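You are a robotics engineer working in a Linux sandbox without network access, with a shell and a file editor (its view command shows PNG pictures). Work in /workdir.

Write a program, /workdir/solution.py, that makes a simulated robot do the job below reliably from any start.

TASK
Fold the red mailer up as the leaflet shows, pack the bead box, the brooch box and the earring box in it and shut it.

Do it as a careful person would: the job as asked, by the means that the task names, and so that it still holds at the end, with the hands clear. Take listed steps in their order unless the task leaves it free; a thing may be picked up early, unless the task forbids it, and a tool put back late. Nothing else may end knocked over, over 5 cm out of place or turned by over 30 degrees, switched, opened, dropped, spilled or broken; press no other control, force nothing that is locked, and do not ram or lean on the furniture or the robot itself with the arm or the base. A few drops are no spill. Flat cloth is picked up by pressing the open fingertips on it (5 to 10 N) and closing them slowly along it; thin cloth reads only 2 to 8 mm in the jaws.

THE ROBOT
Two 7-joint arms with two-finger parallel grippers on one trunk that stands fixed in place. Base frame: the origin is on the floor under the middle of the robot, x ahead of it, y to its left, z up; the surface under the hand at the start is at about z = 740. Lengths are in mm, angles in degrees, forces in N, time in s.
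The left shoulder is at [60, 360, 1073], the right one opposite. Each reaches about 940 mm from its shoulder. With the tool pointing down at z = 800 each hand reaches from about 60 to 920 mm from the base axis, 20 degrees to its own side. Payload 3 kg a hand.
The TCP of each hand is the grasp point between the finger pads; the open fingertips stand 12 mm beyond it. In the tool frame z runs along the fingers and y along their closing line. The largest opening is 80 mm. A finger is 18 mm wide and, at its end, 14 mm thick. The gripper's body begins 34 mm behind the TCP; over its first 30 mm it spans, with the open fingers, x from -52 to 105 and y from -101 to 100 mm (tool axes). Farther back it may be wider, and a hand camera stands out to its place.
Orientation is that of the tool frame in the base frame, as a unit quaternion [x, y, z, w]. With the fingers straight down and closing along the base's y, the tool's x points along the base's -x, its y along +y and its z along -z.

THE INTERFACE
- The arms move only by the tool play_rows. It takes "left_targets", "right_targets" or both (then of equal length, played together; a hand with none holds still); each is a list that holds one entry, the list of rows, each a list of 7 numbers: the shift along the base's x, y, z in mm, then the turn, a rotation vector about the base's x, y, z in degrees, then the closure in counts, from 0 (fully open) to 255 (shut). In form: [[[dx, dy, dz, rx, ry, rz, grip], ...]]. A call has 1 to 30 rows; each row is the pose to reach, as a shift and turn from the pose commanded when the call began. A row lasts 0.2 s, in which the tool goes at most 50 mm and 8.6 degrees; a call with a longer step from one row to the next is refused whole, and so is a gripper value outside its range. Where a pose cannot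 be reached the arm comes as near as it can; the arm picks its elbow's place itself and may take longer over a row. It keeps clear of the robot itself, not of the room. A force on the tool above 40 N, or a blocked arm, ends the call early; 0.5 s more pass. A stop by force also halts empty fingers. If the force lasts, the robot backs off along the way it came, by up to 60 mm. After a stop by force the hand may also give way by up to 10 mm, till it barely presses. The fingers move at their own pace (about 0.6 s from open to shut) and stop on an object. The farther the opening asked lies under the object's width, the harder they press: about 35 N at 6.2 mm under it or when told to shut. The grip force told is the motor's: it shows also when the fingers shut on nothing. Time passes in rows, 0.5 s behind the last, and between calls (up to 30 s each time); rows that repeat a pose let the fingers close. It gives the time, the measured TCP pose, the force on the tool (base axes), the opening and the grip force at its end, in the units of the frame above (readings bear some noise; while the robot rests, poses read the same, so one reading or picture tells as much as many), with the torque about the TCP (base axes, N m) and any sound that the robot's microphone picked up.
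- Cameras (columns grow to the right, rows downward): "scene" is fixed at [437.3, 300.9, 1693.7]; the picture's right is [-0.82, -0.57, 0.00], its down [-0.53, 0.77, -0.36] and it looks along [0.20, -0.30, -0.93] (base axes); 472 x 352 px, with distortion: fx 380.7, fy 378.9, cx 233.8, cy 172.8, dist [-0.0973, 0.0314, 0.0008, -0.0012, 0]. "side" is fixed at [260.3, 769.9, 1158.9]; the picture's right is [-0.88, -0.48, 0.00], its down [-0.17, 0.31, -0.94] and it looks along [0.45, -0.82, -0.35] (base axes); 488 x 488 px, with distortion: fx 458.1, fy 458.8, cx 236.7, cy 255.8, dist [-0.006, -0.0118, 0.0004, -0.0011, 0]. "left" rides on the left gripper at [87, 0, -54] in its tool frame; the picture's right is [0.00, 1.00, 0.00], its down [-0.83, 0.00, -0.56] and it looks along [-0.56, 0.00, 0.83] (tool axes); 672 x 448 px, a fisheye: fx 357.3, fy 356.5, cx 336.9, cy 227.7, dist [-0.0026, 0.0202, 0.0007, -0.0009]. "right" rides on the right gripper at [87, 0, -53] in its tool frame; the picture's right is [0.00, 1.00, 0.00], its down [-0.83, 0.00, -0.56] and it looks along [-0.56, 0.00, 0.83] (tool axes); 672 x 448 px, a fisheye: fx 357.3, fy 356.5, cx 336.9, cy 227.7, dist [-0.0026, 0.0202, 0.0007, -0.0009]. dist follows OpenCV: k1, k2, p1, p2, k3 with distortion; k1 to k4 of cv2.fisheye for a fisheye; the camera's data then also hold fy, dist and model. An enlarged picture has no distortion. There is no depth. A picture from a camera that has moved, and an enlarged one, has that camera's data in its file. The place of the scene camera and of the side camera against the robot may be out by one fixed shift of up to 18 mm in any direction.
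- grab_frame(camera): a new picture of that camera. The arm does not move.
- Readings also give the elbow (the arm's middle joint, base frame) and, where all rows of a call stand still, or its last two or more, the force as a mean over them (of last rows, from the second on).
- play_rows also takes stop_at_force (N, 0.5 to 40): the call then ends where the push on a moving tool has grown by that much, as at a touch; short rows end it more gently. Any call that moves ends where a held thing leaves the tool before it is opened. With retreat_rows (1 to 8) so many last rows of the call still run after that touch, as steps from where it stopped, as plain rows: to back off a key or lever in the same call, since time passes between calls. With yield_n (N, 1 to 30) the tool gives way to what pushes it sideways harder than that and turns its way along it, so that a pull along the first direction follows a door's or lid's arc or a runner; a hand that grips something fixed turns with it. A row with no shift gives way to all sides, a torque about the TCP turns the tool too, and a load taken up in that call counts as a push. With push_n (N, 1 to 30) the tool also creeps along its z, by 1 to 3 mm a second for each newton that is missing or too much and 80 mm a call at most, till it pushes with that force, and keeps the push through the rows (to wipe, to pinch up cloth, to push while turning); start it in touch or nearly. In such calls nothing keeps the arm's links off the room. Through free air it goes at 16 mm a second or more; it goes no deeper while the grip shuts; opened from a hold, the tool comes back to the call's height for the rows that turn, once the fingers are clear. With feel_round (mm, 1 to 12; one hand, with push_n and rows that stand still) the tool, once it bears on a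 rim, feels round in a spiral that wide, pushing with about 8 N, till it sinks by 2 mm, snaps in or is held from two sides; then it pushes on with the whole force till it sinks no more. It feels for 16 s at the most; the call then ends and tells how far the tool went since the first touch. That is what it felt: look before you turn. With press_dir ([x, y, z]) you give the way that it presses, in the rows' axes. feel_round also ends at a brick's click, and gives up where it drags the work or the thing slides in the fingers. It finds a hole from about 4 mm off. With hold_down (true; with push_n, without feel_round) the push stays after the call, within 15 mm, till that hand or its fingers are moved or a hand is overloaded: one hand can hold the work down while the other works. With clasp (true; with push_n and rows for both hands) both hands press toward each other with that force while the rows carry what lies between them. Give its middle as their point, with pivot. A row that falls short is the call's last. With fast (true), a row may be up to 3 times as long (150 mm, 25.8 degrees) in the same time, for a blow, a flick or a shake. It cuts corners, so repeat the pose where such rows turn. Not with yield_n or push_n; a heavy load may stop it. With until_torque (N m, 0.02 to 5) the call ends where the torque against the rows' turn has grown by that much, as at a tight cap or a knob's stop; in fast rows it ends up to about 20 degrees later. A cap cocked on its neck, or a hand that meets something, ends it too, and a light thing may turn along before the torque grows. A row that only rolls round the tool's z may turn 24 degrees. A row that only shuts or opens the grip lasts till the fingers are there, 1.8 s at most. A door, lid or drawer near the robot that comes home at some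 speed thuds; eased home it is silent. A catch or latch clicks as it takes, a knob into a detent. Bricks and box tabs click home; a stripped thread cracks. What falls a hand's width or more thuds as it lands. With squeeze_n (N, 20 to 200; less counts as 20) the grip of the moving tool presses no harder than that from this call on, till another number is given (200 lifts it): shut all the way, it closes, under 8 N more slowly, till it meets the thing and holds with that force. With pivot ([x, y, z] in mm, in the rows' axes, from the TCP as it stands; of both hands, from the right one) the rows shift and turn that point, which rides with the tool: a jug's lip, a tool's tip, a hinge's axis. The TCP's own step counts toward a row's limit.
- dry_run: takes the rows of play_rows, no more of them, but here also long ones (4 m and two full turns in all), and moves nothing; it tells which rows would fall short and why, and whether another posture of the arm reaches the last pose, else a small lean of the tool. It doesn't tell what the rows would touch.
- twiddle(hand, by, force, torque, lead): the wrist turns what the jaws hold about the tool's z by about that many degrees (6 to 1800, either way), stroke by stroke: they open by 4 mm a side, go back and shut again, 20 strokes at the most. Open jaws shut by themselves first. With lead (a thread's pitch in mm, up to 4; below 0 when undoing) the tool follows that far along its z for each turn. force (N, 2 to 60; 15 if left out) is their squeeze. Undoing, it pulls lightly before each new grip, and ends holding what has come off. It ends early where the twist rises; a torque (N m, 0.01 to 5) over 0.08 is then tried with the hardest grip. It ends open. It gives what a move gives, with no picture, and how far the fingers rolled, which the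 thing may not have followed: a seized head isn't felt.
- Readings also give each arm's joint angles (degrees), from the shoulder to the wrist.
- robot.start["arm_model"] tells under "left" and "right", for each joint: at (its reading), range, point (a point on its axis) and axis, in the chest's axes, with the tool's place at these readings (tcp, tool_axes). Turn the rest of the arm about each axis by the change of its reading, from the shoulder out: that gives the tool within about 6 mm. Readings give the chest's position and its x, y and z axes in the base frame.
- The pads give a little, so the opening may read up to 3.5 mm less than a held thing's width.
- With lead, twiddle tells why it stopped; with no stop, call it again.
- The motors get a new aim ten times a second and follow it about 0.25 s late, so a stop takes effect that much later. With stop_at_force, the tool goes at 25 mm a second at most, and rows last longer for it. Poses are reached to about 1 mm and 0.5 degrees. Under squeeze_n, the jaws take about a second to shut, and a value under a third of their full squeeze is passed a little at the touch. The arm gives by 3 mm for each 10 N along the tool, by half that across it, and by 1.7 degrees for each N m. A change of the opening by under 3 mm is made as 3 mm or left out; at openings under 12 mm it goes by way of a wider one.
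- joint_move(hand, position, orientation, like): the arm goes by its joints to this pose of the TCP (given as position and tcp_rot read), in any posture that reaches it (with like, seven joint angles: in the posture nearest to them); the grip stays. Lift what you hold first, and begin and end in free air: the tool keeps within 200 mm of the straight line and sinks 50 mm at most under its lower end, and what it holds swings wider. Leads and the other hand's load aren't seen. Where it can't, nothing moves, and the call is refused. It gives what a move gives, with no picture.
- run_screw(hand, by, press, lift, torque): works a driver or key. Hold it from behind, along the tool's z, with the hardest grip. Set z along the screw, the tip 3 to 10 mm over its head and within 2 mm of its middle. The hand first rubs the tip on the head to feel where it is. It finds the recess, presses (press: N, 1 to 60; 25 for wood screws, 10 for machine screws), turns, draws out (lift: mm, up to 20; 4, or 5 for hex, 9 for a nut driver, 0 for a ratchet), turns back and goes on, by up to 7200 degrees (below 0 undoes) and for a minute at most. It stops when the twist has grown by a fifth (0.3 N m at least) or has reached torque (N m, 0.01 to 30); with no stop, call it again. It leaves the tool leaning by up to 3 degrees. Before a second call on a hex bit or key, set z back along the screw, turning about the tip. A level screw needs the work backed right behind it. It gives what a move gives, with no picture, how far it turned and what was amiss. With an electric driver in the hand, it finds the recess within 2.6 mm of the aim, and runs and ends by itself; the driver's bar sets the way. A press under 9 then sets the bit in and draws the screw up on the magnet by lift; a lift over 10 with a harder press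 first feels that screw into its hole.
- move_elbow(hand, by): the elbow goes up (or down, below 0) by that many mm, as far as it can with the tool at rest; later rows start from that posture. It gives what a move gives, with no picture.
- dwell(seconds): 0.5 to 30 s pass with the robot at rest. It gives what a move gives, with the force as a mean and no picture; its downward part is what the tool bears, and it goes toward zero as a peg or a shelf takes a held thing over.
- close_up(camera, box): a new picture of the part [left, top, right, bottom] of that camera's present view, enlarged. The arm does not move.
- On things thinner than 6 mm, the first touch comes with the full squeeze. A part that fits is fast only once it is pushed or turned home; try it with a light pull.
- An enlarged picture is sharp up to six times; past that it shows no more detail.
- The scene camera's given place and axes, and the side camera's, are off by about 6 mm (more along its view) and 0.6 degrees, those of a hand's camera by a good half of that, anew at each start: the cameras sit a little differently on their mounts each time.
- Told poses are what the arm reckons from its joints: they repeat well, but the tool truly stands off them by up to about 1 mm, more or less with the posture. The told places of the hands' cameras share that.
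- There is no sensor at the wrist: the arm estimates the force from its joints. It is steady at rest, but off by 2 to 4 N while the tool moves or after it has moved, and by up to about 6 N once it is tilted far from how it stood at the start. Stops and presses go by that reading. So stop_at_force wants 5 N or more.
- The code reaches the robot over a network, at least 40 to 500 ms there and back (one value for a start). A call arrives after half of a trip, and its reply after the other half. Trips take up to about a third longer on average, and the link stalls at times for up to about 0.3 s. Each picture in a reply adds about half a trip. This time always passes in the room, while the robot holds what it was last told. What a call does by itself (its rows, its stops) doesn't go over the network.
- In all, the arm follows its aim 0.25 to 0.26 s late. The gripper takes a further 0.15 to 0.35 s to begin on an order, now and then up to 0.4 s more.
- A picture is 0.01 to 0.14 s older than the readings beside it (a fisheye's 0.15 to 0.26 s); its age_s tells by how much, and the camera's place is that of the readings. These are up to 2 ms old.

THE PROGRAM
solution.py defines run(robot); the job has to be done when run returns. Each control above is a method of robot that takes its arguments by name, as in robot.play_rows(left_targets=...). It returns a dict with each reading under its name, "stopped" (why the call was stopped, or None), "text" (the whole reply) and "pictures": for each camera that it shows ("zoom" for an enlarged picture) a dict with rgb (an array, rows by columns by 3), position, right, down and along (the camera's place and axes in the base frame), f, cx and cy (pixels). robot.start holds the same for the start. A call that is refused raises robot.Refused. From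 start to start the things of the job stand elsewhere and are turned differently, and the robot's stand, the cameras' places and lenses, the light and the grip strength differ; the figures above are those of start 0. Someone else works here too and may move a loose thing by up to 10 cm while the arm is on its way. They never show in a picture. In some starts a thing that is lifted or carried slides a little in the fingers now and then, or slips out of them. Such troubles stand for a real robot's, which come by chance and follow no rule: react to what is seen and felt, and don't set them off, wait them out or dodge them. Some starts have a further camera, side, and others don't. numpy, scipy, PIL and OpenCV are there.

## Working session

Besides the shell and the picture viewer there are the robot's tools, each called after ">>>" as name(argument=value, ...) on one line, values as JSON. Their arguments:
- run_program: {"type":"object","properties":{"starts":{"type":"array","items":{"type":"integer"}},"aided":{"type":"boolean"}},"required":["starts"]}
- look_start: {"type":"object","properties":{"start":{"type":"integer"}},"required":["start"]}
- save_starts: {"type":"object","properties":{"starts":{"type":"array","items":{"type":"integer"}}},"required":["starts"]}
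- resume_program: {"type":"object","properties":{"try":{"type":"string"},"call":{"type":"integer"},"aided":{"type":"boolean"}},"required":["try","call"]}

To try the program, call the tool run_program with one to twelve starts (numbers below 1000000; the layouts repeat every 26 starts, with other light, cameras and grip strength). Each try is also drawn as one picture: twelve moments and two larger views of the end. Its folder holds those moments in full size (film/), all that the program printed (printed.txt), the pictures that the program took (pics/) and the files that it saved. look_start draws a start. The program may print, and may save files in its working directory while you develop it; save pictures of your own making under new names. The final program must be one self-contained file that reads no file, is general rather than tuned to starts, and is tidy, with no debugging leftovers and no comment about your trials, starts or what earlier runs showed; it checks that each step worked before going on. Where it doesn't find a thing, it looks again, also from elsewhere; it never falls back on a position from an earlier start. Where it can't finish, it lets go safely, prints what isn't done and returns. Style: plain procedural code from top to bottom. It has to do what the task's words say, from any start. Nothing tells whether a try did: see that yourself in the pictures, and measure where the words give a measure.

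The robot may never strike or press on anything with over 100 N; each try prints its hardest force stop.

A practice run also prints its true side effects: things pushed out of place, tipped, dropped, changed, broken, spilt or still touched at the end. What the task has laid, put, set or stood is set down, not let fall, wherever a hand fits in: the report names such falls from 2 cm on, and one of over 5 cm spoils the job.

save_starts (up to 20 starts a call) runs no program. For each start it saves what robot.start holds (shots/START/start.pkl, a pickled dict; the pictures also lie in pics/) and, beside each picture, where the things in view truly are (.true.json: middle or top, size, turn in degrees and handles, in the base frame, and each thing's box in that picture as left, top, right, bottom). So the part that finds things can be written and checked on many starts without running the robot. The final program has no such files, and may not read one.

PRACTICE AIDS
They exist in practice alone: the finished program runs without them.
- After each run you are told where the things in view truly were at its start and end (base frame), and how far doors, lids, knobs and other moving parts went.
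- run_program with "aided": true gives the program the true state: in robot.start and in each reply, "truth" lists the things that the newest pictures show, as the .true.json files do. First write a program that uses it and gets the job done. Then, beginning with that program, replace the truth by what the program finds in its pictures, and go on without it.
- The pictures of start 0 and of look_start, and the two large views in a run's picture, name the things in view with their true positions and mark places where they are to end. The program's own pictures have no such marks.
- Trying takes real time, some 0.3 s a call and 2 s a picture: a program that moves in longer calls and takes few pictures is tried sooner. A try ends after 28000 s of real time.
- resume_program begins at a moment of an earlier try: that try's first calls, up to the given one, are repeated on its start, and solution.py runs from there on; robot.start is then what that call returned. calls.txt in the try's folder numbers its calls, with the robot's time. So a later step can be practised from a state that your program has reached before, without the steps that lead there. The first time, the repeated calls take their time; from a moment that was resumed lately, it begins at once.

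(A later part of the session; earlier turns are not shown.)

View /workdir/v/a.png

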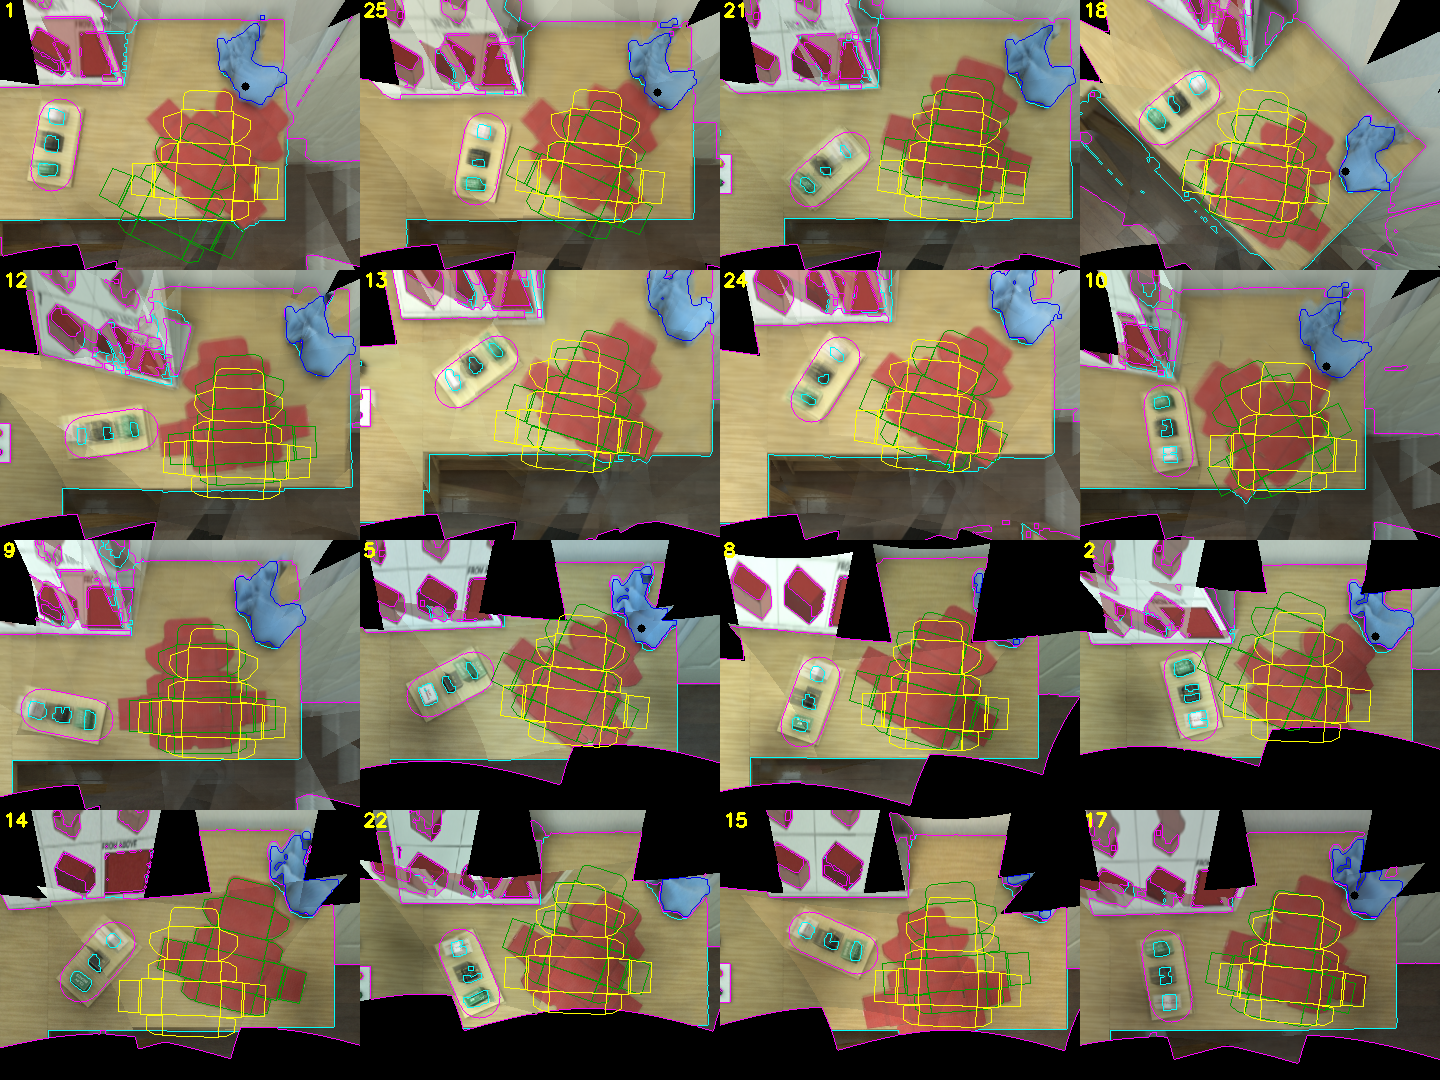

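```bash
cd /workdir; wc -l src/*.py; cat src/p1.py
```

```text
  426 src/p1.py
  172 src/p2.py
  202 src/p3.py
  723 src/p4.py
 1523 total
"""Fold the red mailer, pack the three jewellery boxes in it and shut it.

Lengths are in mm, angles in degrees, forces in N. The mailer has a frame of its own: the origin lies on
the table under the middle of the base panel, u runs to the right along the long side, v toward the lid
and h upward. A side is +1 (right) or -1 (left); each hand works on its own side of the mailer.
A hand's pose is a position, a rotation matrix and the opening of the jaws (None leaves it as it is).
"""
import re

import cv2
import numpy as np
from scipy.optimize import least_squares
from scipy.spatial.transform import Rotation

LEFT, RIGHT = -1, 1
NAME = {LEFT: 'left', RIGHT: 'right'}
U, V, H = np.eye(3)

CARD = 2.7          # thickness of the card
HALF_DEPTH = 51.5   # from the middle of the base to the creases of the front and back walls
HALF_WIDTH = 88.3   # the same for the side walls
WALL = 63.0         # from the foot of a wall to its top
RIM = 65.7          # top of the folded side walls
HINGE = 64.4        # height of the lid's crease on the upright back wall
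LID = 99.4          # from that crease to the tuck's
CARRY_ANGLE = 70    # of the front wall while the mailer is carried by it
TABLE = 740.0       # the table's height, till a finger has felt it
RED = 0.19          # the least redness of the card in a picture
BOX_HEIGHT = 16.0
BOX_SIZE = {'bead box': (55.0, 36.0), 'earring box': (50.0, 40.0), 'brooch box': (46.0, 46.0)}
BOX_PLACE = {'bead box': LEFT, 'brooch box': RIGHT, 'earring box': 0}
TRAY_WIDTH = 125    # of the board under the boxes, which has the table's colour

POSE_DOUBTS = {'x': 10, 'y': 10, 'yaw': 3}
CAMERA_MOUNT = (87, 0, -54)
ROLL_MIDDLE = {LEFT: -80, RIGHT: 70}
STAND_BY = {LEFT: (470, 330, 1070), RIGHT: (400, -560, 1050)}
CALIBRATION_VIEWS = {LEFT: ((-20, 35), (-70, 35)), RIGHT: ((-40, 20), (15, 35), (80, 25))}  # heading and tilt

# Balls that fill a hand and its wrist: x, y and z in the tool's frame, and the radius.
HAND_BALLS = ([(0, y, -68, 42) for y in (-75, -38, 0, 38, 75)] + [(88, 0, -64, 28), (-40, 0, -62, 28)]
              + [(0, 0, z, 58) for z in (-130, -180, -230, -280)])

# The hands' farthest poses in the work: the side, the fingertips and a point on the tool's axis behind them.
FARTHEST = ((LEFT, (-35, 43, 141), (-66, 65, 234)), (LEFT, (-44, -4, 100), (-18, -4, 197)),
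            (LEFT, (-120, 95, 128), (-219, 95, 138)), (RIGHT, (15, 245, 172), (32, 238, 270)))

robot = None
known = {}      # what the pictures have told: the mailer's pose, its creases' angles, the cameras' errors
boxes = {}      # name: where that box was last seen
aim = {}        # side: the pose and opening last commanded
latest = {}     # the robot's newest readings, and which hand moved last
sounds = []     # the clicks heard lately


class Trouble(Exception):
    """A step did not go as planned."""


# ---------------------------------------------------------------- geometry

def vec(*values):
    return np.array(values, float)


def unit(v):
    return np.asarray(v, float) / np.linalg.norm(v, axis=-1, keepdims=True)


def sin(a):
    return np.sin(np.radians(a))


def cos(a):
    return np.cos(np.radians(a))


def turn(axis, a):
    return cv2.Rodrigues(np.radians(a) * np.asarray(axis, float))[0]


def wrapped(a, period=360):
    return (a + period / 2) % period - period / 2


def tool_axes(z, x):
    z = unit(z)
    x = unit(x - z * (x @ z))
    return np.column_stack([x, np.cross(z, x), z])


DOWN = tool_axes(-H, -U)


def mailer_frame():
    return vec(known['x'], known['y'], known['z']), turn(H, known['yaw'])


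def in_room(point):
    origin, axes = mailer_frame()
    return origin + axes @ point


def in_mailer(point):
    origin, axes = mailer_frame()
    return (point - origin) @ axes


# ---------------------------------------------------------------- the mailer's panels

def rectangle(u0, u1, v0, v1):
    return [(u0, v0), (u1, v0), (u1, v1), (u0, v1)]


def describe_panels():
    """For each panel of the flat blank: its parent, a point and the axis of its crease, and its outline."""
    tuck = [(72.7, 214), (72.7, 249.5), (69.3, 261), (61.5, 269.2), (50, 272.2)]
    ear = [(85, 55.2), (128, 55.2), (132.5, 59), (132.5, 97), (106.5, 111.3), (85, 112.6)]
    wing = [(77, 117.5), (92.5, 121), (106.4, 129.6), (118.7, 142.4), (131, 160), (131.3, 189.3), (77, 208.8)]
    panels = {
        'base': (None, None, None, rectangle(-HALF_WIDTH, HALF_WIDTH, -HALF_DEPTH, HALF_DEPTH)),
        'front': ('base', -HALF_DEPTH * V, -U, rectangle(-85, 85, -114.5, -HALF_DEPTH)),
        'back': ('base', HALF_DEPTH * V, U, rectangle(-85, 85, HALF_DEPTH, 114.6)),
        'lid': ('back', 114.6 * V, U, rectangle(-77, 77, 114.6, 214)),
        'tuck': ('lid', 214 * V, U, tuck + [(-u, v) for u, v in tuck[::-1]]),
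    }
    for side, name in NAME.items():
        for part, parent, outline in (
                ('front ear', 'front', [(u, -v) for u, v in ear]),
                ('back ear', 'back', ear),
                ('wall', 'base', rectangle(HALF_WIDTH, 151.3, -53, 53)),
                ('wall top', f'{name} wall', rectangle(151.3, 158.2, -48.8, 48.8)),
                ('inner wall', f'{name} wall top', [(158.2, -48.8), (219.4, -45.9), (219.4, 45.9), (158.2, 48.8)]),
                ('wing', 'lid', wing)):
            panels[f'{name} {part}'] = (parent, side * outline[0][0] * U, -side * V,
                                        [(side * u, v) for u, v in outline])
    return panels


def sample_outline(corners, spacing):
    """Points along a convex outline, and the outward normal at each."""
    corners = np.array([(u, v, 0) for u, v in corners], float)
    points, normals = [], []
    for a, b in zip(corners, np.roll(corners, -1, 0)):
        normal = unit(np.cross(b - a, H))
        count = max(1, int(np.linalg.norm(b - a) / spacing))
        points += [a + (b - a) * (k + 1) / (count + 1) for k in range(count)]
        normals += [normal * np.sign(normal @ (a - corners.mean(0)))] * count
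    return np.array(points), np.array(normals)


def on_crease(name, points):
    """Which points of a panel's outline lie on a crease; the others lie on a cut edge."""
    lines = [panel[1:3] for other, panel in PANELS.items() if other != 'base' and name in (other, panel[0])]
    return np.any([np.abs((points - point) @ np.cross(axis, H)) < 0.1 for point, axis in lines], axis=0)


PANELS = describe_panels()
CREASES = [name for name in PANELS if name != 'base']
OUTLINES = {name: sample_outline(panel[3], 4) for name, panel in PANELS.items()}
BLANK = np.vstack([points[::4] for points, _ in OUTLINES.values()])
RINGS = {name: np.array([(*(a + (b - a) * share), 0) for a, b in zip(vec(*panel[3]), np.roll(panel[3], -1, 0))
                         for share in (0, 0.25, 0.5, 0.75)]) for name, panel in PANELS.items()}
BORDERS = {name: sample_outline(panel[3], 1000) for name, panel in PANELS.items()}


def panel_poses(state):
    """Where each panel stands in the room, as an offset and a rotation of the flat blank."""
    poses = {'base': (vec(state['x'], state['y'], state['z'] + CARD / 2), turn(H, state['yaw']))}
    for name in CREASES:
        parent, point, axis, _ = PANELS[name]
        offset, axes = poses[parent]
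        fold = turn(axis, state[name])
        poses[name] = (offset + axes @ (point - fold @ point), axes @ fold)
    return poses


def first_hit(poses, eye, points):
    """How far along each ray from the eye to a point the first panel lies; 1 is at the point itself."""
    nearest = np.full(len(points), np.inf)
    for name, (offset, axes) in poses.items():
        start, rays = (eye - offset) @ axes, (points - eye) @ axes
        share = (np.sign(start[2]) * CARD / 2 - start[2]) / (rays[:, 2] + 1e-9)
        on_border, normals = BORDERS[name]
        inside = ((start + share[:, None] * rays) @ normals.T <= (on_border * normals).sum(1)).all(1)
        nearest = np.where(inside & (share > 0), np.minimum(nearest, share), nearest)
    return nearest


# ---------------------------------------------------------------- pictures

def mount_keys(side):
    return [f'{NAME[side]} camera {k}' for k in range(6)]


def make_view(side, picture, other_hand):
    """A hand camera's picture with the colour measures that the searches use, and where the hands hide it.

    Darkness and coolness are told against the wood; foreign is positive where neither wood nor card shows."""
    rgb = cv2.GaussianBlur(np.asarray(picture['rgb'], np.float32), (0, 0), 0.6)
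    red, green, blue = cv2.split(rgb)
    view = dict(picture, side=side, colour=rgb)
    view['axes'] = np.column_stack([picture['right'], picture['down'], picture['along']])
    view['redness'] = (red - green) / (red + green + 12)
    view['red level'] = red - 1.15 * green
    warmth = (red - blue) / (red + green + blue + 30)
    wood = (view['redness'] < 0.13) & (green > 70) & (warmth > 0.04)
    view['darkness'] = 1 - red / np.float32(np.median(np.append(red[wood], 150)))
    view['coolness'] = np.float32(np.percentile(np.append(warmth[wood], 0.12), 75)) - 0.065 - warmth
    view['foreign'] = np.maximum(view['coolness'], np.minimum(view['darkness'] - 0.55, RED - view['redness']))
    height, width = red.shape
    row, column = np.indices(red.shape)
    fingers = (row > 0.69 * height) & (np.abs(column - view['cx']) > 0.14 * width)
    view['clear'] = np.uint8((column > 4) & (column < width - 5) & (row > 4) & (row < 0.92 * height) & ~fingers)
    position, axes, gap = other_hand
    for *place, radius in HAND_BALLS + [(0, way * (gap / 2 + 9), z, 15) for way in (-1, 1) for z in (3, -20)]:
        centre = position + axes @ place
        distance = np.linalg.norm(centre - view['position'])
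        if (centre - view['position']) @ view['along'] > 0.3 * distance:
            pixel = np.int32(project(view, known, centre)).tolist()
            cv2.circle(view['clear'], pixel, int(view['f'] * radius / distance), 0, -1)
    return view


def camera_pose(view, state):
    error = np.array([state[key] for key in mount_keys(view['side'])])
    return view['position'] + view['axes'] @ error[:3], view['axes'] @ turn(error[3:], 1)


def project(view, state, points):
    eye, axes = camera_pose(view, state)
    seen = (points - eye) @ axes
    radius = np.hypot(seen[..., 0], seen[..., 1]) + 1e-9
    angle = np.arctan2(radius, seen[..., 2])
    bent = angle * (1 + sum(k * angle ** (2 * n + 2) for n, k in enumerate(view['dist'])))
    return seen[..., :2] * (bent / radius)[..., None] * [view['f'], view['fy']] + [view['cx'], view['cy']]


def pick_up_pixels(image, pixels):
    pixels = pixels.astype(np.float32)
    return cv2.remap(image, pixels[..., 0], pixels[..., 1], cv2.INTER_LINEAR, borderMode=cv2.BORDER_REPLICATE)


def in_sight(view, pixels):
    return pick_up_pixels(view['clear'], pixels.reshape(-1, *pixels.shape[-2:])).reshape(pixels.shape[:-1]) > 0


def find_edges(level, belongs, pixels, normals, reach):
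    """Search along each normal for the fall in level where the picture belongs stops being positive.

    Gives the offsets in pixels and which searches found such a place."""
    if not len(pixels):
        return np.zeros(0), np.zeros(0, bool)
    offsets = np.arange(-reach - 3, reach + 3.1, 0.5)
    line = pixels[:, None] + normals[:, None] * offsets[:, None]
    profile, inside = pick_up_pixels(level, line), pick_up_pixels(belongs, line) > 0
    step = np.roll(profile, 2, 1) - np.roll(profile, -2, 1)
    likely = np.roll(inside, 4, 1) & ~(np.roll(inside, -2, 1) & np.roll(inside, -4, 1))
    likely &= (step >= np.roll(step, 1, 1)) & (step >= np.roll(step, -1, 1)) & (np.abs(offsets) <= reach)
    score = np.maximum(step, 0) * likely * np.exp(-(offsets / reach) ** 2)
    best, rows = score.argmax(1), np.arange(len(pixels))
    before, peak, after = (step[rows, best + k] for k in (-1, 0, 1))
    fraction = (after - before) / (2 * np.maximum(2 * peak - before - after, 1e-6))
    return offsets[best] + 0.5 * fraction, score[rows, best] > 0


def outline_in_view(name, pose, eye):
    """A panel's outline as it shows from the eye: its points on the blank and in the room, the way outward
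    across the line of sight, and the width that the card's brown core shows at each."""
    offset, axes = pose
    flat, outward = OUTLINES[name]
    rays = unit(flat - (eye - offset) @ axes)
    across = unit(np.cross(np.cross(H, outward), rays))
    across *= np.sign((across * outward).sum(1, keepdims=True))
    rounded = on_crease(name, flat)
    face = flat - H * np.sign(rays[:, 2:]) * CARD / 2
    flat = np.where(rounded[:, None], flat + across * CARD / 2, face)
    core = -CARD * (outward * rays).sum(1) * ~rounded
    notch = (name == 'front') & (np.abs(flat[:, 0]) < 14) & ~rounded
    use = (np.abs(rays[:, 2]) > 0.1) & ~notch
    columns = (np.full(len(flat), name), flat, offset + flat @ axes.T, offset + (face - outward) @ axes.T,
               across @ axes.T, np.cross(H, outward) @ axes.T, core)
    return [column[use] for column in columns]


def mailer_edges(view, state, reach, names=PANELS):
    """Match the panels' outlines with the borders of red in the picture.

    Gives, for every outline point that ought to show: its panel, its place on the blank, the pixel found
    for it, the outline's normal in the picture and whether the search found anything."""
    poses = panel_poses(state)
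    eye = camera_pose(view, state)[0]
    parts = [outline_in_view(name, poses[name], eye) for name in names]
    panel, flat, points, inner, across, along, core = (np.concatenate(column) for column in zip(*parts))
    distance = np.linalg.norm(points - eye, axis=1)
    across = across * distance[:, None] / view['f']
    pixels = project(view, state, points)
    normals = unit(project(view, state, points + along) - pixels)[:, ::-1] * [1, -1]
    normals *= np.sign((normals * (project(view, state, points + across) - pixels)).sum(1, keepdims=True))
    unhidden = first_hit(poses, eye, inner) > 1 - 1.5 / distance
    skyline = np.all([np.isinf(first_hit(poses, eye, points + k * across)) for k in (2.5, 6)], axis=0)
    use = unhidden & (skyline | (core > 2 * distance / view['f'])) & in_sight(view, pixels)
    offsets, found = find_edges(view['red level'], view['redness'] - RED, pixels[use], normals[use], reach)
    return panel[use], flat[use], pixels[use] + normals[use] * offsets[:, None], normals[use], found


def adjust(state, doubts, misses):
    """Change the entries named in doubts, each within about its doubt, till the misses in pixels are least."""
    keys = list(doubts)
    start, scale = np.array([state[key] for key in keys]), np.array([doubts[key] for key in keys])

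    def changed(step):
        return {**state, **dict(zip(keys, start + step * scale))}

    def residuals(step):
        miss = misses(changed(step))
        return np.concatenate([np.sign(miss) * np.sqrt(np.log1p(miss ** 2)), step])

    return changed(least_squares(residuals, np.zeros(len(keys)), method='lm', max_nfev=12 * len(keys)).x)


def fit_mailer(views, state, doubts, reaches):
    """Fit the model to the pictures, searching ever nearer. Gives the state and the share of edges found."""
    for reach in reaches:
        matches = [mailer_edges(view, state, reach) for view in views]
        share = np.concatenate([match[4] for match in matches] + [np.zeros(20)]).mean()
        matches = [[column[match[4]] for column in match[:4]] for match in matches]
        members = [{name: match[0] == name for name in set(match[0])} for match in matches]

        def misses(trial):
            poses, result = panel_poses(trial), []
            for view, (_, flat, pixels, normals), member in zip(views, matches, members):
                points = np.empty_like(flat)
                for name, rows in member.items():
                    points[rows] = poses[name][0] + flat[rows] @ poses[name][1].T
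                result.append(((project(view, trial, points) - pixels) * normals).sum(1))
            return np.concatenate(result) / max(0.7, reach / 4)

        state = adjust(state, doubts, misses)
    return state, share


def red_covered(views, state):
    """How much more red than other colours the model's silhouette covers, in square centimetres."""
    poses, total = panel_poses(state), 0
    points = [poses[name][0] + ring @ poses[name][1].T for name, ring in RINGS.items()]
    for view in views:
        if 'evidence' not in view:
            view['evidence'] = np.float32(view['clear'] * np.where(view['redness'] > RED, 1, -0.7))
        silhouette = np.zeros_like(view['clear'])
        pixels = np.int32(8 * project(view, state, np.vstack(points)))
        for ring in np.split(pixels, np.cumsum([len(ring) for ring in points])[:-1]):
            cv2.fillPoly(silhouette, [ring], 1, shift=3)
        total += cv2.mean(view['evidence'], silhouette)[0] * cv2.countNonZero(silhouette)
    return total / 100


def best_cover(views, state, changes):
    """Of the state and its changes, the one whose silhouette covers the red best; creases change unwillingly."""
    def merit(trial):
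        return red_covered(views, trial) - 0.015 * sum(abs(trial[name] - known[name]) for name in CREASES)

    return max([state] + [{**state, **change} for change in changes], key=merit)


def match_silhouette(views, state, creases):
    """Move the model, and try these creases over their whole range, till it covers the red in the pictures."""
    for step in (16, 8, 4):
        for name in creases:
            angles = np.arange(0, 110, 8) if step > 4 else state[name] + vec(-6, -3, 3, 6)
            state = best_cover(views, state, [{name: angle} for angle in angles])
        sizes = {'x': step, 'y': step, 'yaw': step / 3, 'back': step / 4 * (state['back'] > 20)}
        for _ in range(12):
            before = state
            state = best_cover(views, state, [{key: state[key] + way * sizes[key]} for key in sizes for way in (-1, 1)])
            if state is before:
                break
    return state


def read_mailer(views, creases):
    """The mailer's place and angles by the pictures, and the share of its outline that agrees with them."""
    shifts = range(-120, 121, 40)
    moved = best_cover(views, known, [{'x': known['x'] + x, 'y': known['y'] + y} for x in shifts for y in shifts])
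    state = match_silhouette(views, known, creases)
    if moved is not known:
        state = best_cover(views, state, [match_silhouette(views, moved, creases)])
    loose = [name for name in CREASES if state[name] > 20 and not name.endswith(('top', 'inner wall'))]
    return fit_mailer(views, state, {**POSE_DOUBTS, 'lid': 1, **dict.fromkeys([*loose, *creases], 3)}, (8, 4, 3))


# ---------------------------------------------------------------- the table seen from above

CELL = 3.0
MAP_X, MAP_Y = np.meshgrid(np.arange(250, 1150, CELL), np.arange(-750, 600, CELL), indexing='ij')


def from_above(view, key, height=0):
    """One measure of the picture laid out on the table's plane, and where it was seen."""
    pixels = project(view, known, np.dstack([MAP_X, MAP_Y, np.full_like(MAP_X, known['z'] + height)]))
    return pick_up_pixels(view[key], pixels), in_sight(view, pixels)


def to_cells(points):
    """Room points as OpenCV's (column, row) on the map."""
    return np.stack([points[..., 1] - MAP_Y[0, 0], points[..., 0] - MAP_X[0, 0]], -1) / CELL


def search_blank(views):
    """The place and turn where the flat blank's shape best covers the red on the table, and how well."""
    evidence = np.zeros(MAP_X.shape, np.float32)
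    for view in views:
        redness, seen = from_above(view, 'redness')
        evidence += seen * np.where(redness > RED, 1, -1)
    evidence = cv2.copyMakeBorder(np.sign(evidence), 100, 100, 100, 100, cv2.BORDER_CONSTANT)
    results = []
    for yaw in range(-180, 180, 3):
        shape = np.zeros((201, 201), np.float32)
        for panel in PANELS.values():
            corners = np.array(panel[3]) @ turn(H, yaw)[:2, :2].T
            cv2.fillConvexPoly(shape, np.int32(np.round(corners[:, ::-1] / CELL + 100)), 1)
        shape = 2 * shape - cv2.dilate(shape, np.ones((15, 15)))
        _, best, _, (column, row) = cv2.minMaxLoc(cv2.matchTemplate(evidence, shape, cv2.TM_CCORR))
        results.append((best / np.abs(shape).sum(), MAP_X[row, column], MAP_Y[row, column], yaw))
    quality, x, y, yaw = max(results)
    return {'x': x, 'y': y, 'yaw': yaw}, quality
```

```bash
cd /workdir; cat src/p2.py
```

```text
# ---------------------------------------------------------------- the boxes

def box_frame(box):
    return vec(box['x'], box['y'], box['z']), turn(H, box['yaw'])


def box_silhouette(box, eye):
    """Points on the edges of the box that bound it as seen from the eye, and their directions, in its frame."""
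    centre, axes = box_frame(box)
    half = vec(*BOX_SIZE[box['name']], BOX_HEIGHT) / 2
    eye = (eye - centre) @ axes
    points, directions = [], []
    for along in range(3):
        for signs in ((1, 1), (1, -1), (-1, 1), (-1, -1)):
            middle = np.insert(vec(*signs), along, 0)
            if (middle * eye > half).sum() == 1:
                steps = np.arange(3 - half[along], half[along] - 2, 3)
                points += [middle * half + np.eye(3)[along] * step for step in steps]
                directions += [np.eye(3)[along]] * len(steps)
    return np.array(points), np.array(directions)


def fit_box(view, box):
    """Fit a box of its known size to the picture. Its quality is the share of its outline that was found."""
    eye = camera_pose(view, known)[0]
    pixels_a_mm = view['f'] / np.linalg.norm(box_frame(box)[0] - eye)
    level = view['coolness' if box['name'] == 'earring box' else 'darkness']
    print_width = np.ones((2 * int(0.8 + pixels_a_mm) + 1,) * 2)
    level, belongs = (cv2.morphologyEx(image, cv2.MORPH_CLOSE, print_width) for image in (level, view['foreign']))
    for reach in (10, 6, 3):
        centre, axes = box_frame(box)
        points, directions = box_silhouette(box, eye)
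        pixels = project(view, known, centre + points @ axes.T)
        normals = unit(project(view, known, centre + (points + directions) @ axes.T) - pixels)[:, ::-1] * [1, -1]
        normals *= np.sign((normals * (pixels - project(view, known, centre))).sum(1, keepdims=True))
        offsets, found = find_edges(level, belongs, pixels, normals, 0.5 + reach * pixels_a_mm)
        found &= in_sight(view, pixels)
        pixels = pixels + normals * offsets[:, None]

        def misses(trial):
            centre, axes = box_frame(trial)
            miss = ((project(view, known, centre + points @ axes.T) - pixels) * normals).sum(1)
            return miss[found] / (0.3 * reach * pixels_a_mm)

        box = adjust(box, {'x': 10, 'y': 10, 'yaw': 15}, misses)
    return {**box, 'quality': (np.abs(misses(box)) < 2.5).sum() / len(points)}


def name_by_colour(view, place):
    top = place + np.array([[(u, v, BOX_HEIGHT / 2) for u in range(-10, 11, 2) for v in range(-10, 11, 2)]])
    pixels = project(view, known, top)
    red, green, _ = np.median(pick_up_pixels(view['colour'], pixels)[0], axis=0)
    if green > 1.25 * red + 5:
        return 'bead box'
    return 'earring box' if np.median(pick_up_pixels(view['darkness'], pixels)) < 0.2 else 'brooch box'


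def find_boxes(view):
    """The boxes that the picture shows outside the mailer, by name."""
    foreign, seen = from_above(view, 'foreign', BOX_HEIGHT)
    patches = cv2.morphologyEx(np.uint8((foreign > 0) & seen), cv2.MORPH_CLOSE, np.ones((3, 3)))
    patches = cv2.morphologyEx(patches, cv2.MORPH_OPEN, np.ones((3, 3)))
    boxes = {}
    for contour in cv2.findContours(patches, cv2.RETR_LIST, cv2.CHAIN_APPROX_SIMPLE)[0]:
        (column, row), sides, angle = cv2.minAreaRect(contour)
        place = vec(MAP_X[0, 0] + row * CELL, MAP_Y[0, 0] + column * CELL, known['z'] + BOX_HEIGHT / 2 + 5)
        if min(sides) * CELL < 25 or max(sides) * CELL > 90 or cv2.contourArea(contour, oriented=True) > 0:
            continue
        name = name_by_colour(view, place)
        turns = (0, 45) if name == 'brooch box' else (0, 45, 90, 135)
        fits = [fit_box(view, dict(zip('xyz', place), name=name, yaw=extra - angle)) for extra in turns]
        box = max(fits, key=lambda fit: fit['quality'])
        if box['quality'] > boxes.get(name, {'quality': 0.68})['quality']:
            boxes[name] = box
    return boxes


# ---------------------------------------------------------------- where to work

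def spare_reach(side, position, z):
    """How much farther the arm could stretch with the TCP at this position and the tool along z."""
    wrist = position - 207 * z - vec(60, -360 * side, 1073)
    along = (wrist * z).sum(-1)
    return 719 - np.hypot(along, np.sqrt((wrist ** 2).sum(-1) - along ** 2) - 88)


def gaps_to(mask):
    """For each cell of the map the distance to the nearest cell of the mask; negative within it."""
    outside, inside = (cv2.distanceTransform(np.uint8(cells), cv2.DIST_L2, 5) for cells in (~mask, mask))
    return CELL * (outside - inside)


def placed(places, points):
    """Points of the mailer's frame in the room, for each place given as x, y and yaw."""
    x, y, yaw = places.T[..., None]
    u, v, h = np.array(points, float).T
    return np.dstack([x + cos(yaw) * u - sin(yaw) * v, y + sin(yaw) * u + cos(yaw) * v, 0 * x + known['z'] + h])


def intrusion(gaps, places, points, margin):
    return np.maximum(margin - pick_up_pixels(gaps, to_cells(placed(places, points))).min(1), 0)


def under_blank():
    cells = np.zeros(MAP_X.shape, np.uint8)
    for panel in PANELS.values():
        cv2.fillConvexPoly(cells, np.int32(to_cells(np.array([in_room(vec(u, v, 0)) for u, v in panel[3]]))), 1)
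    return cells > 0


def map_table(views):
    """Maps of the distance to the nearest thing in the way, to the nearest place off the table and to the cloth."""
    free, floor, blue = np.zeros((3, *MAP_X.shape), bool)
    for view in views:
        darkness, seen = from_above(view, 'darkness')
        coolness, redness = (from_above(view, key)[0] for key in ('coolness', 'redness'))
        free |= seen & np.where(redness > RED, under_blank(), (darkness < 0.35) & (coolness < -0.02))
        floor |= seen & (darkness > 0.45) & (coolness < 0.12)
        blue |= seen & (coolness > 0.18) & (darkness < 0.6)
    free = cv2.morphologyEx(np.uint8(free), cv2.MORPH_CLOSE, np.ones((5, 5))) > 0
    things, cloth = (cv2.morphologyEx(np.uint8(cells & ~free), cv2.MORPH_OPEN, np.ones((5, 5)))
                     for cells in (~floor | blue, blue))
    centres = [tuple(np.int32(to_cells(box_frame(box)[0])).tolist()) for box in boxes.values()]
    for one in centres:
        for other in centres:
            cv2.line(things, one, other, 1, int(TRAY_WIDTH / CELL))
            cv2.line(cloth, one, other, 0, int(TRAY_WIDTH / CELL))
    known.update({'to things': gaps_to(things > 0), 'to edge': gaps_to(~free), 'to cloth': gaps_to(cloth > 0)})


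def spot_on_cloth():
    """If the buffing cloth touches the blank: a point well on the cloth and just off the blank. Otherwise None."""
    to_blank, to_cloth = gaps_to(under_blank()), known['to cloth']
    touching = (np.abs(to_blank) < 4) & (to_cloth < 8)
    if known['back'] > 20 or not touching.any():
        return None
    cost = np.hypot(MAP_X - MAP_X[touching].mean(), MAP_Y - MAP_Y[touching].mean())
    cost += 5 * np.maximum(26 - to_blank, 0) + 3 * np.maximum(20 + to_cloth, 0)
    return vec(MAP_X.flat[cost.argmin()], MAP_Y.flat[cost.argmin()], known['z'])


def choose_workplace():
    """The place and turn of the mailer where both arms reach it, the table bears it and nothing is in the way."""
    to_things, to_edge = known['to things'], known['to edge']
    hands = [(side * u, v, 0) for side in NAME for u, v in ((245, -70), (245, -20), (245, 30), (200, 80))]
    bearing = [(-90, -55, 0), (90, -55, 0), (-190, 0, 0), (190, 0, 0), (70, 160, 0)]
    places = vec(*[(x, y, yaw) for x in range(525, 640, 5) for y in range(-280, -60, 5) for yaw in (-92, -95, -98)])
    cost = 0.03 * np.linalg.norm(places[:, :2] - (565, -185), axis=1) + 0.1 * np.abs(places[:, 2] + 95)
    cost += intrusion(to_things, places, BLANK, 15) + 0.03 * intrusion(to_things, places, BLANK, 70)
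    cost += intrusion(to_things, places, hands, 10)
    cost += 0.7 * intrusion(to_edge, places, bearing, 20) + 0.1 * intrusion(to_edge, places, bearing, 50)
    for side, tip, behind in FARTHEST:
        tip, behind = placed(places, [tip, behind]).transpose(1, 0, 2)
        cost += 2 * np.maximum(12 - spare_reach(side, tip - 12 * unit(tip - behind), unit(tip - behind)), 0)
    return places[cost.argmin()]


def choose_route():
    """Places of the mailer on a way to the workplace that leads round the things and well clear of the cloth."""
    start, goal = vec(known['x'], known['y'], known['yaw']), known['workplace']
    start[2] = goal[2] + wrapped(start[2] - goal[2])
    shares, caught = np.linspace(0, 1, 9)[1:, None], spot_on_cloth() is not None
    routes = []
    for bend in [vec(x, y, 0) for x in range(-120, 61, 20) for y in range(-60, 121, 20)]:
        for first_part in (0, 0.5):
            by = start + (goal - start) * first_part + bend
            route = np.vstack([start + (by - start) * shares, by + (goal - by) * shares])
            cost = intrusion(known['to things'], route, BLANK, 15).mean() + 0.02 * np.linalg.norm(bend) - first_part
            routes.append((cost + caught * 0.15 * intrusion(known['to cloth'], by[None], BLANK, 70)[0], route))
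    return min(routes, key=lambda entry: entry[0])[1]
```

```bash
cd /workdir; cat src/p3.py
```

```text
# ---------------------------------------------------------------- moving

def measured(side):
    return vec(*latest[f'{NAME[side]}_position']), Rotation.from_quat(latest[f'{NAME[side]}_tcp_rot']).as_matrix()


def opening(side):
    return latest[f'{NAME[side]}_grip_width']


def force(side):
    """The force on that hand, in the mailer's axes."""
    return vec(*latest[f'{NAME[side]}_ft_force']) @ mailer_frame()[1]


def wait(seconds):
    latest.update(robot.dwell(seconds=seconds))


def require(condition, complaint):
    if not condition:
        raise Trouble(complaint)


def lean_and_roll(side, axes):
    """An orientation as a lean (a rotation vector) after a roll about the vertical that this wrist can make."""
    across = np.cross(-H, axes[:, 2])
    lean = across / (np.linalg.norm(across) + 1e-9) * np.degrees(np.arccos(np.clip(-axes[2, 2], -1, 1)))
    x = turn(lean, -1) @ axes[:, 0]
    return lean, ROLL_MIDDLE[side] + wrapped(np.degrees(np.arctan2(-x[1], -x[0])) - ROLL_MIDDLE[side])


def rows_through(side, poses, step, swing):
    """Poses at most a step and a swing apart that lead from the hand's aim through the given ones."""
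    rows = [aim[side]]
    for position, axes, width in poses:
        start = np.hstack([rows[-1][0], *lean_and_roll(side, rows[-1][1]), rows[-1][2]])
        change = np.hstack([position, *lean_and_roll(side, axes), start[7] if width is None else width]) - start
        length = max(np.linalg.norm(change[:3]) / step, (np.linalg.norm(change[3:6]) + abs(change[6])) / swing)
        count = max(1, int(np.ceil(length - 1e-6)))
        for row in start + change * np.arange(1, count + 1)[:, None] / count:
            rows.append((row[:3], turn(row[3:6], 1) @ turn(H, row[6]) @ DOWN, row[7]))
    return rows[1:]


def as_targets(side, rows):
    position, axes, _ = aim[side]
    targets = [[*(row[0] - position), *Rotation.from_matrix(row[1] @ axes.T).as_rotvec(degrees=True),
                round(255 * (1 - np.clip(row[2], 0, 80) / 80))] for row in rows]
    return {f'{NAME[side]}_targets': [np.array(targets).tolist()]}


def move(side, *poses, step=44, swing=8.4, touch=None, loaded=False, rough=False):
    """Take a hand through the poses. With touch it stops at that force; the result tells whether it did.

    A loaded hand must keep what it holds. A rough move may fall short of a pose that is out of reach."""
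    rows, hitches = rows_through(side, poses, step, swing), 0
    latest['busy hand'] = side
    while rows:
        batch, rows = rows[:30], rows[30:]
        latest.update(robot.play_rows(**as_targets(side, batch), **({'stop_at_force': touch} if touch else {})))
        aim[side] = batch[-1]
        sounds.extend(re.findall(r'click', latest['text']))
        if not latest['stopped'] and 'out of reach' not in latest['text']:
            continue
        number = re.search(r'row (\d+)', latest['text'])
        last = min(int(number[1]), len(batch)) - 1 if number else 0
        aim[side] = (*measured(side), batch[last][2])
        hitches += 1
        if not latest['stopped']:
            near = np.linalg.norm(aim[side][0] - batch[last][0]) < 15
            require(rough or near and hitches < 5, 'a pose is out of reach')
            rest = (batch[last + 1:] + rows)[2 * rough * hitches:] or (batch[last + 1:] + rows)[-1:]
            rows = rows_through(side, rest, step, swing) if hitches < 5 else []
        elif 'left the tool' in latest['text']:
            require(not loaded and hitches < 5, 'the hand lost what it held')
            rows = rows_through(side, batch[last:] + rows, step, swing)
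        else:
            require(touch, f'the {NAME[side]} hand met something')
            return True
    return False


def jaws(side, width):
    move(side, (*aim[side][:2], width))


def shifted(pose, offset):
    """A pose moved by an offset that is given in the mailer's axes."""
    return (pose[0] + mailer_frame()[1] @ offset, *pose[1:])


def pivoted(pose, point, axis, angle):
    """A pose turned about a line that is given in the mailer's frame."""
    centre, fold = in_room(point), turn(mailer_frame()[1] @ axis, angle)
    return centre + fold @ (pose[0] - centre), fold @ pose[1], pose[2]


def travel(side, goal, *further, high=150, **options):
    """Rise to that height over the table at least, cross over, come down on the goal and go on from there."""
    def raised(pose):
        return (vec(*pose[0][:2], max(pose[0][2], known['z'] + high)), *pose[1:])

    move(side, raised(aim[side]), raised(goal), goal, *further, **options)


def tips(point, z, x, width=None, finger=None, face=0):
    """The pose that brings the middle between the fingertips to a point; all in the mailer's frame.

    With finger, a direction, the finger on that side comes there instead, face mm out from its pad."""
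    axes, offset = tool_axes(z, x), vec(0, 0, 12)
    if finger is not None:
        offset[1] = np.sign(axes[:, 1] @ finger) * (width / 2 + face)
    return in_room(point - axes @ offset), mailer_frame()[1] @ axes, width


def from_side(side, pitch, heading=0):
    """The tool's z and x for a hand that comes from that side, pitched down, with its camera on top."""
    inward = turn(H, heading) @ (-side * U)
    return inward * cos(pitch) - H * sin(pitch), inward * sin(pitch) + H * cos(pitch)


def from_top(toward_u=0, toward_v=0):
    """The tool's z and x for a hand that comes from above and leans so, with its camera to the front."""
    return -vec(np.tan(np.radians(toward_u)), np.tan(np.radians(toward_v)), 1), -V


def park(side, high=200):
    travel(side, tips(vec(side * 260, -20, 200), *from_top()), high=high, rough=True)
    aim[side] = (*measured(side), aim[side][2])


def lift_off(side, offset):
    """Take the load off a hand that presses down, and move it away by that offset."""
    pose = (*measured(side), None)
    move(side, shifted(pose, 4 * H), step=3)
    move(side, shifted(pose, offset))


def back_off():
    """Let go with the busy hand and then with the holding one; draw each back the way it points, and up."""
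    for side in (latest['busy hand'], -latest['busy hand']):
        position, axes = measured(side)
        if position[2] < known['z'] + 240:
            move(side, (position + 2 * H, axes, None), step=4, rough=True)
            jaws(side, min(80, max(opening(side) + 8, 30)))
            move(side, (position - 60 * axes[:, 2] + 8 * H, axes, None), step=12, rough=True)
        travel(side, (vec(*STAND_BY[side]), DOWN, None), high=260, rough=True)


# ---------------------------------------------------------------- looking

def eye_pose(side, target, heading, distance, tilt):
    """A pose from which the hand's camera sees the target along that heading, tilted from the vertical."""
    for tilt in range(tilt, 66, 5):
        axes = turn(H, heading) @ turn(V, 24 - tilt) @ DOWN
        position = target - distance * turn(H, heading) @ vec(sin(tilt), 0, -cos(tilt)) - axes @ CAMERA_MOUNT
        if spare_reach(side, position, axes[:, 2]) > 15:
            break
    return position, axes, 80


def photograph(side, pose, high=150):
    travel(side, pose, pose, pose, high=high, rough=True)
    aim[side] = (*measured(side), 80)
    return make_view(side, robot.grab_frame(camera=NAME[side])['pictures'][NAME[side]], aim[-side])


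def view_mailer(side):
    """Photograph the mailer from that side's front corner; the higher it stands, the flatter the view."""
    risen = np.clip(known['back'] / 75, 0, 1)
    target = in_room(vec(side * 30, 15 * risen, 10 + 55 * risen))
    return photograph(side, eye_pose(side, target, side * 42, 355, int(40 + 12 * risen)), high=200 + 60 * risen)


def look(side, *creases, slack=30):
    """See with one hand where the mailer stands, and at what angles these creases are."""
    before = mailer_frame()[0]
    state, share = read_mailer([view_mailer(side)], creases)
    require(share > 0.6, 'the mailer does not look as it should')
    known.update(state)
    require(np.linalg.norm(mailer_frame()[0] - before) < slack, 'the mailer has moved')


def look_afresh():
    """See with both hands where the mailer stands, taking none of its angles for granted."""
    creases = ['front', 'back', 'lid', 'tuck']
    for name in NAME.values():
        ears = [f'{name} front ear', f'{name} back ear'] if known[f'{name} wall'] < 30 else []
        creases += [f'{name} wall', f'{name} wing', *ears]
    for _ in range(2):
        views, before = [], mailer_frame()[0]
        for side in NAME:
            views.append(view_mailer(side))
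            move(side, (vec(*STAND_BY[side]), DOWN, None), rough=True)
        state, share = read_mailer(views, creases)
        require(share > 0.5, 'the mailer is not in sight')
        known.update(state)
        if np.linalg.norm(mailer_frame()[0] - before) < 40:
            break
```

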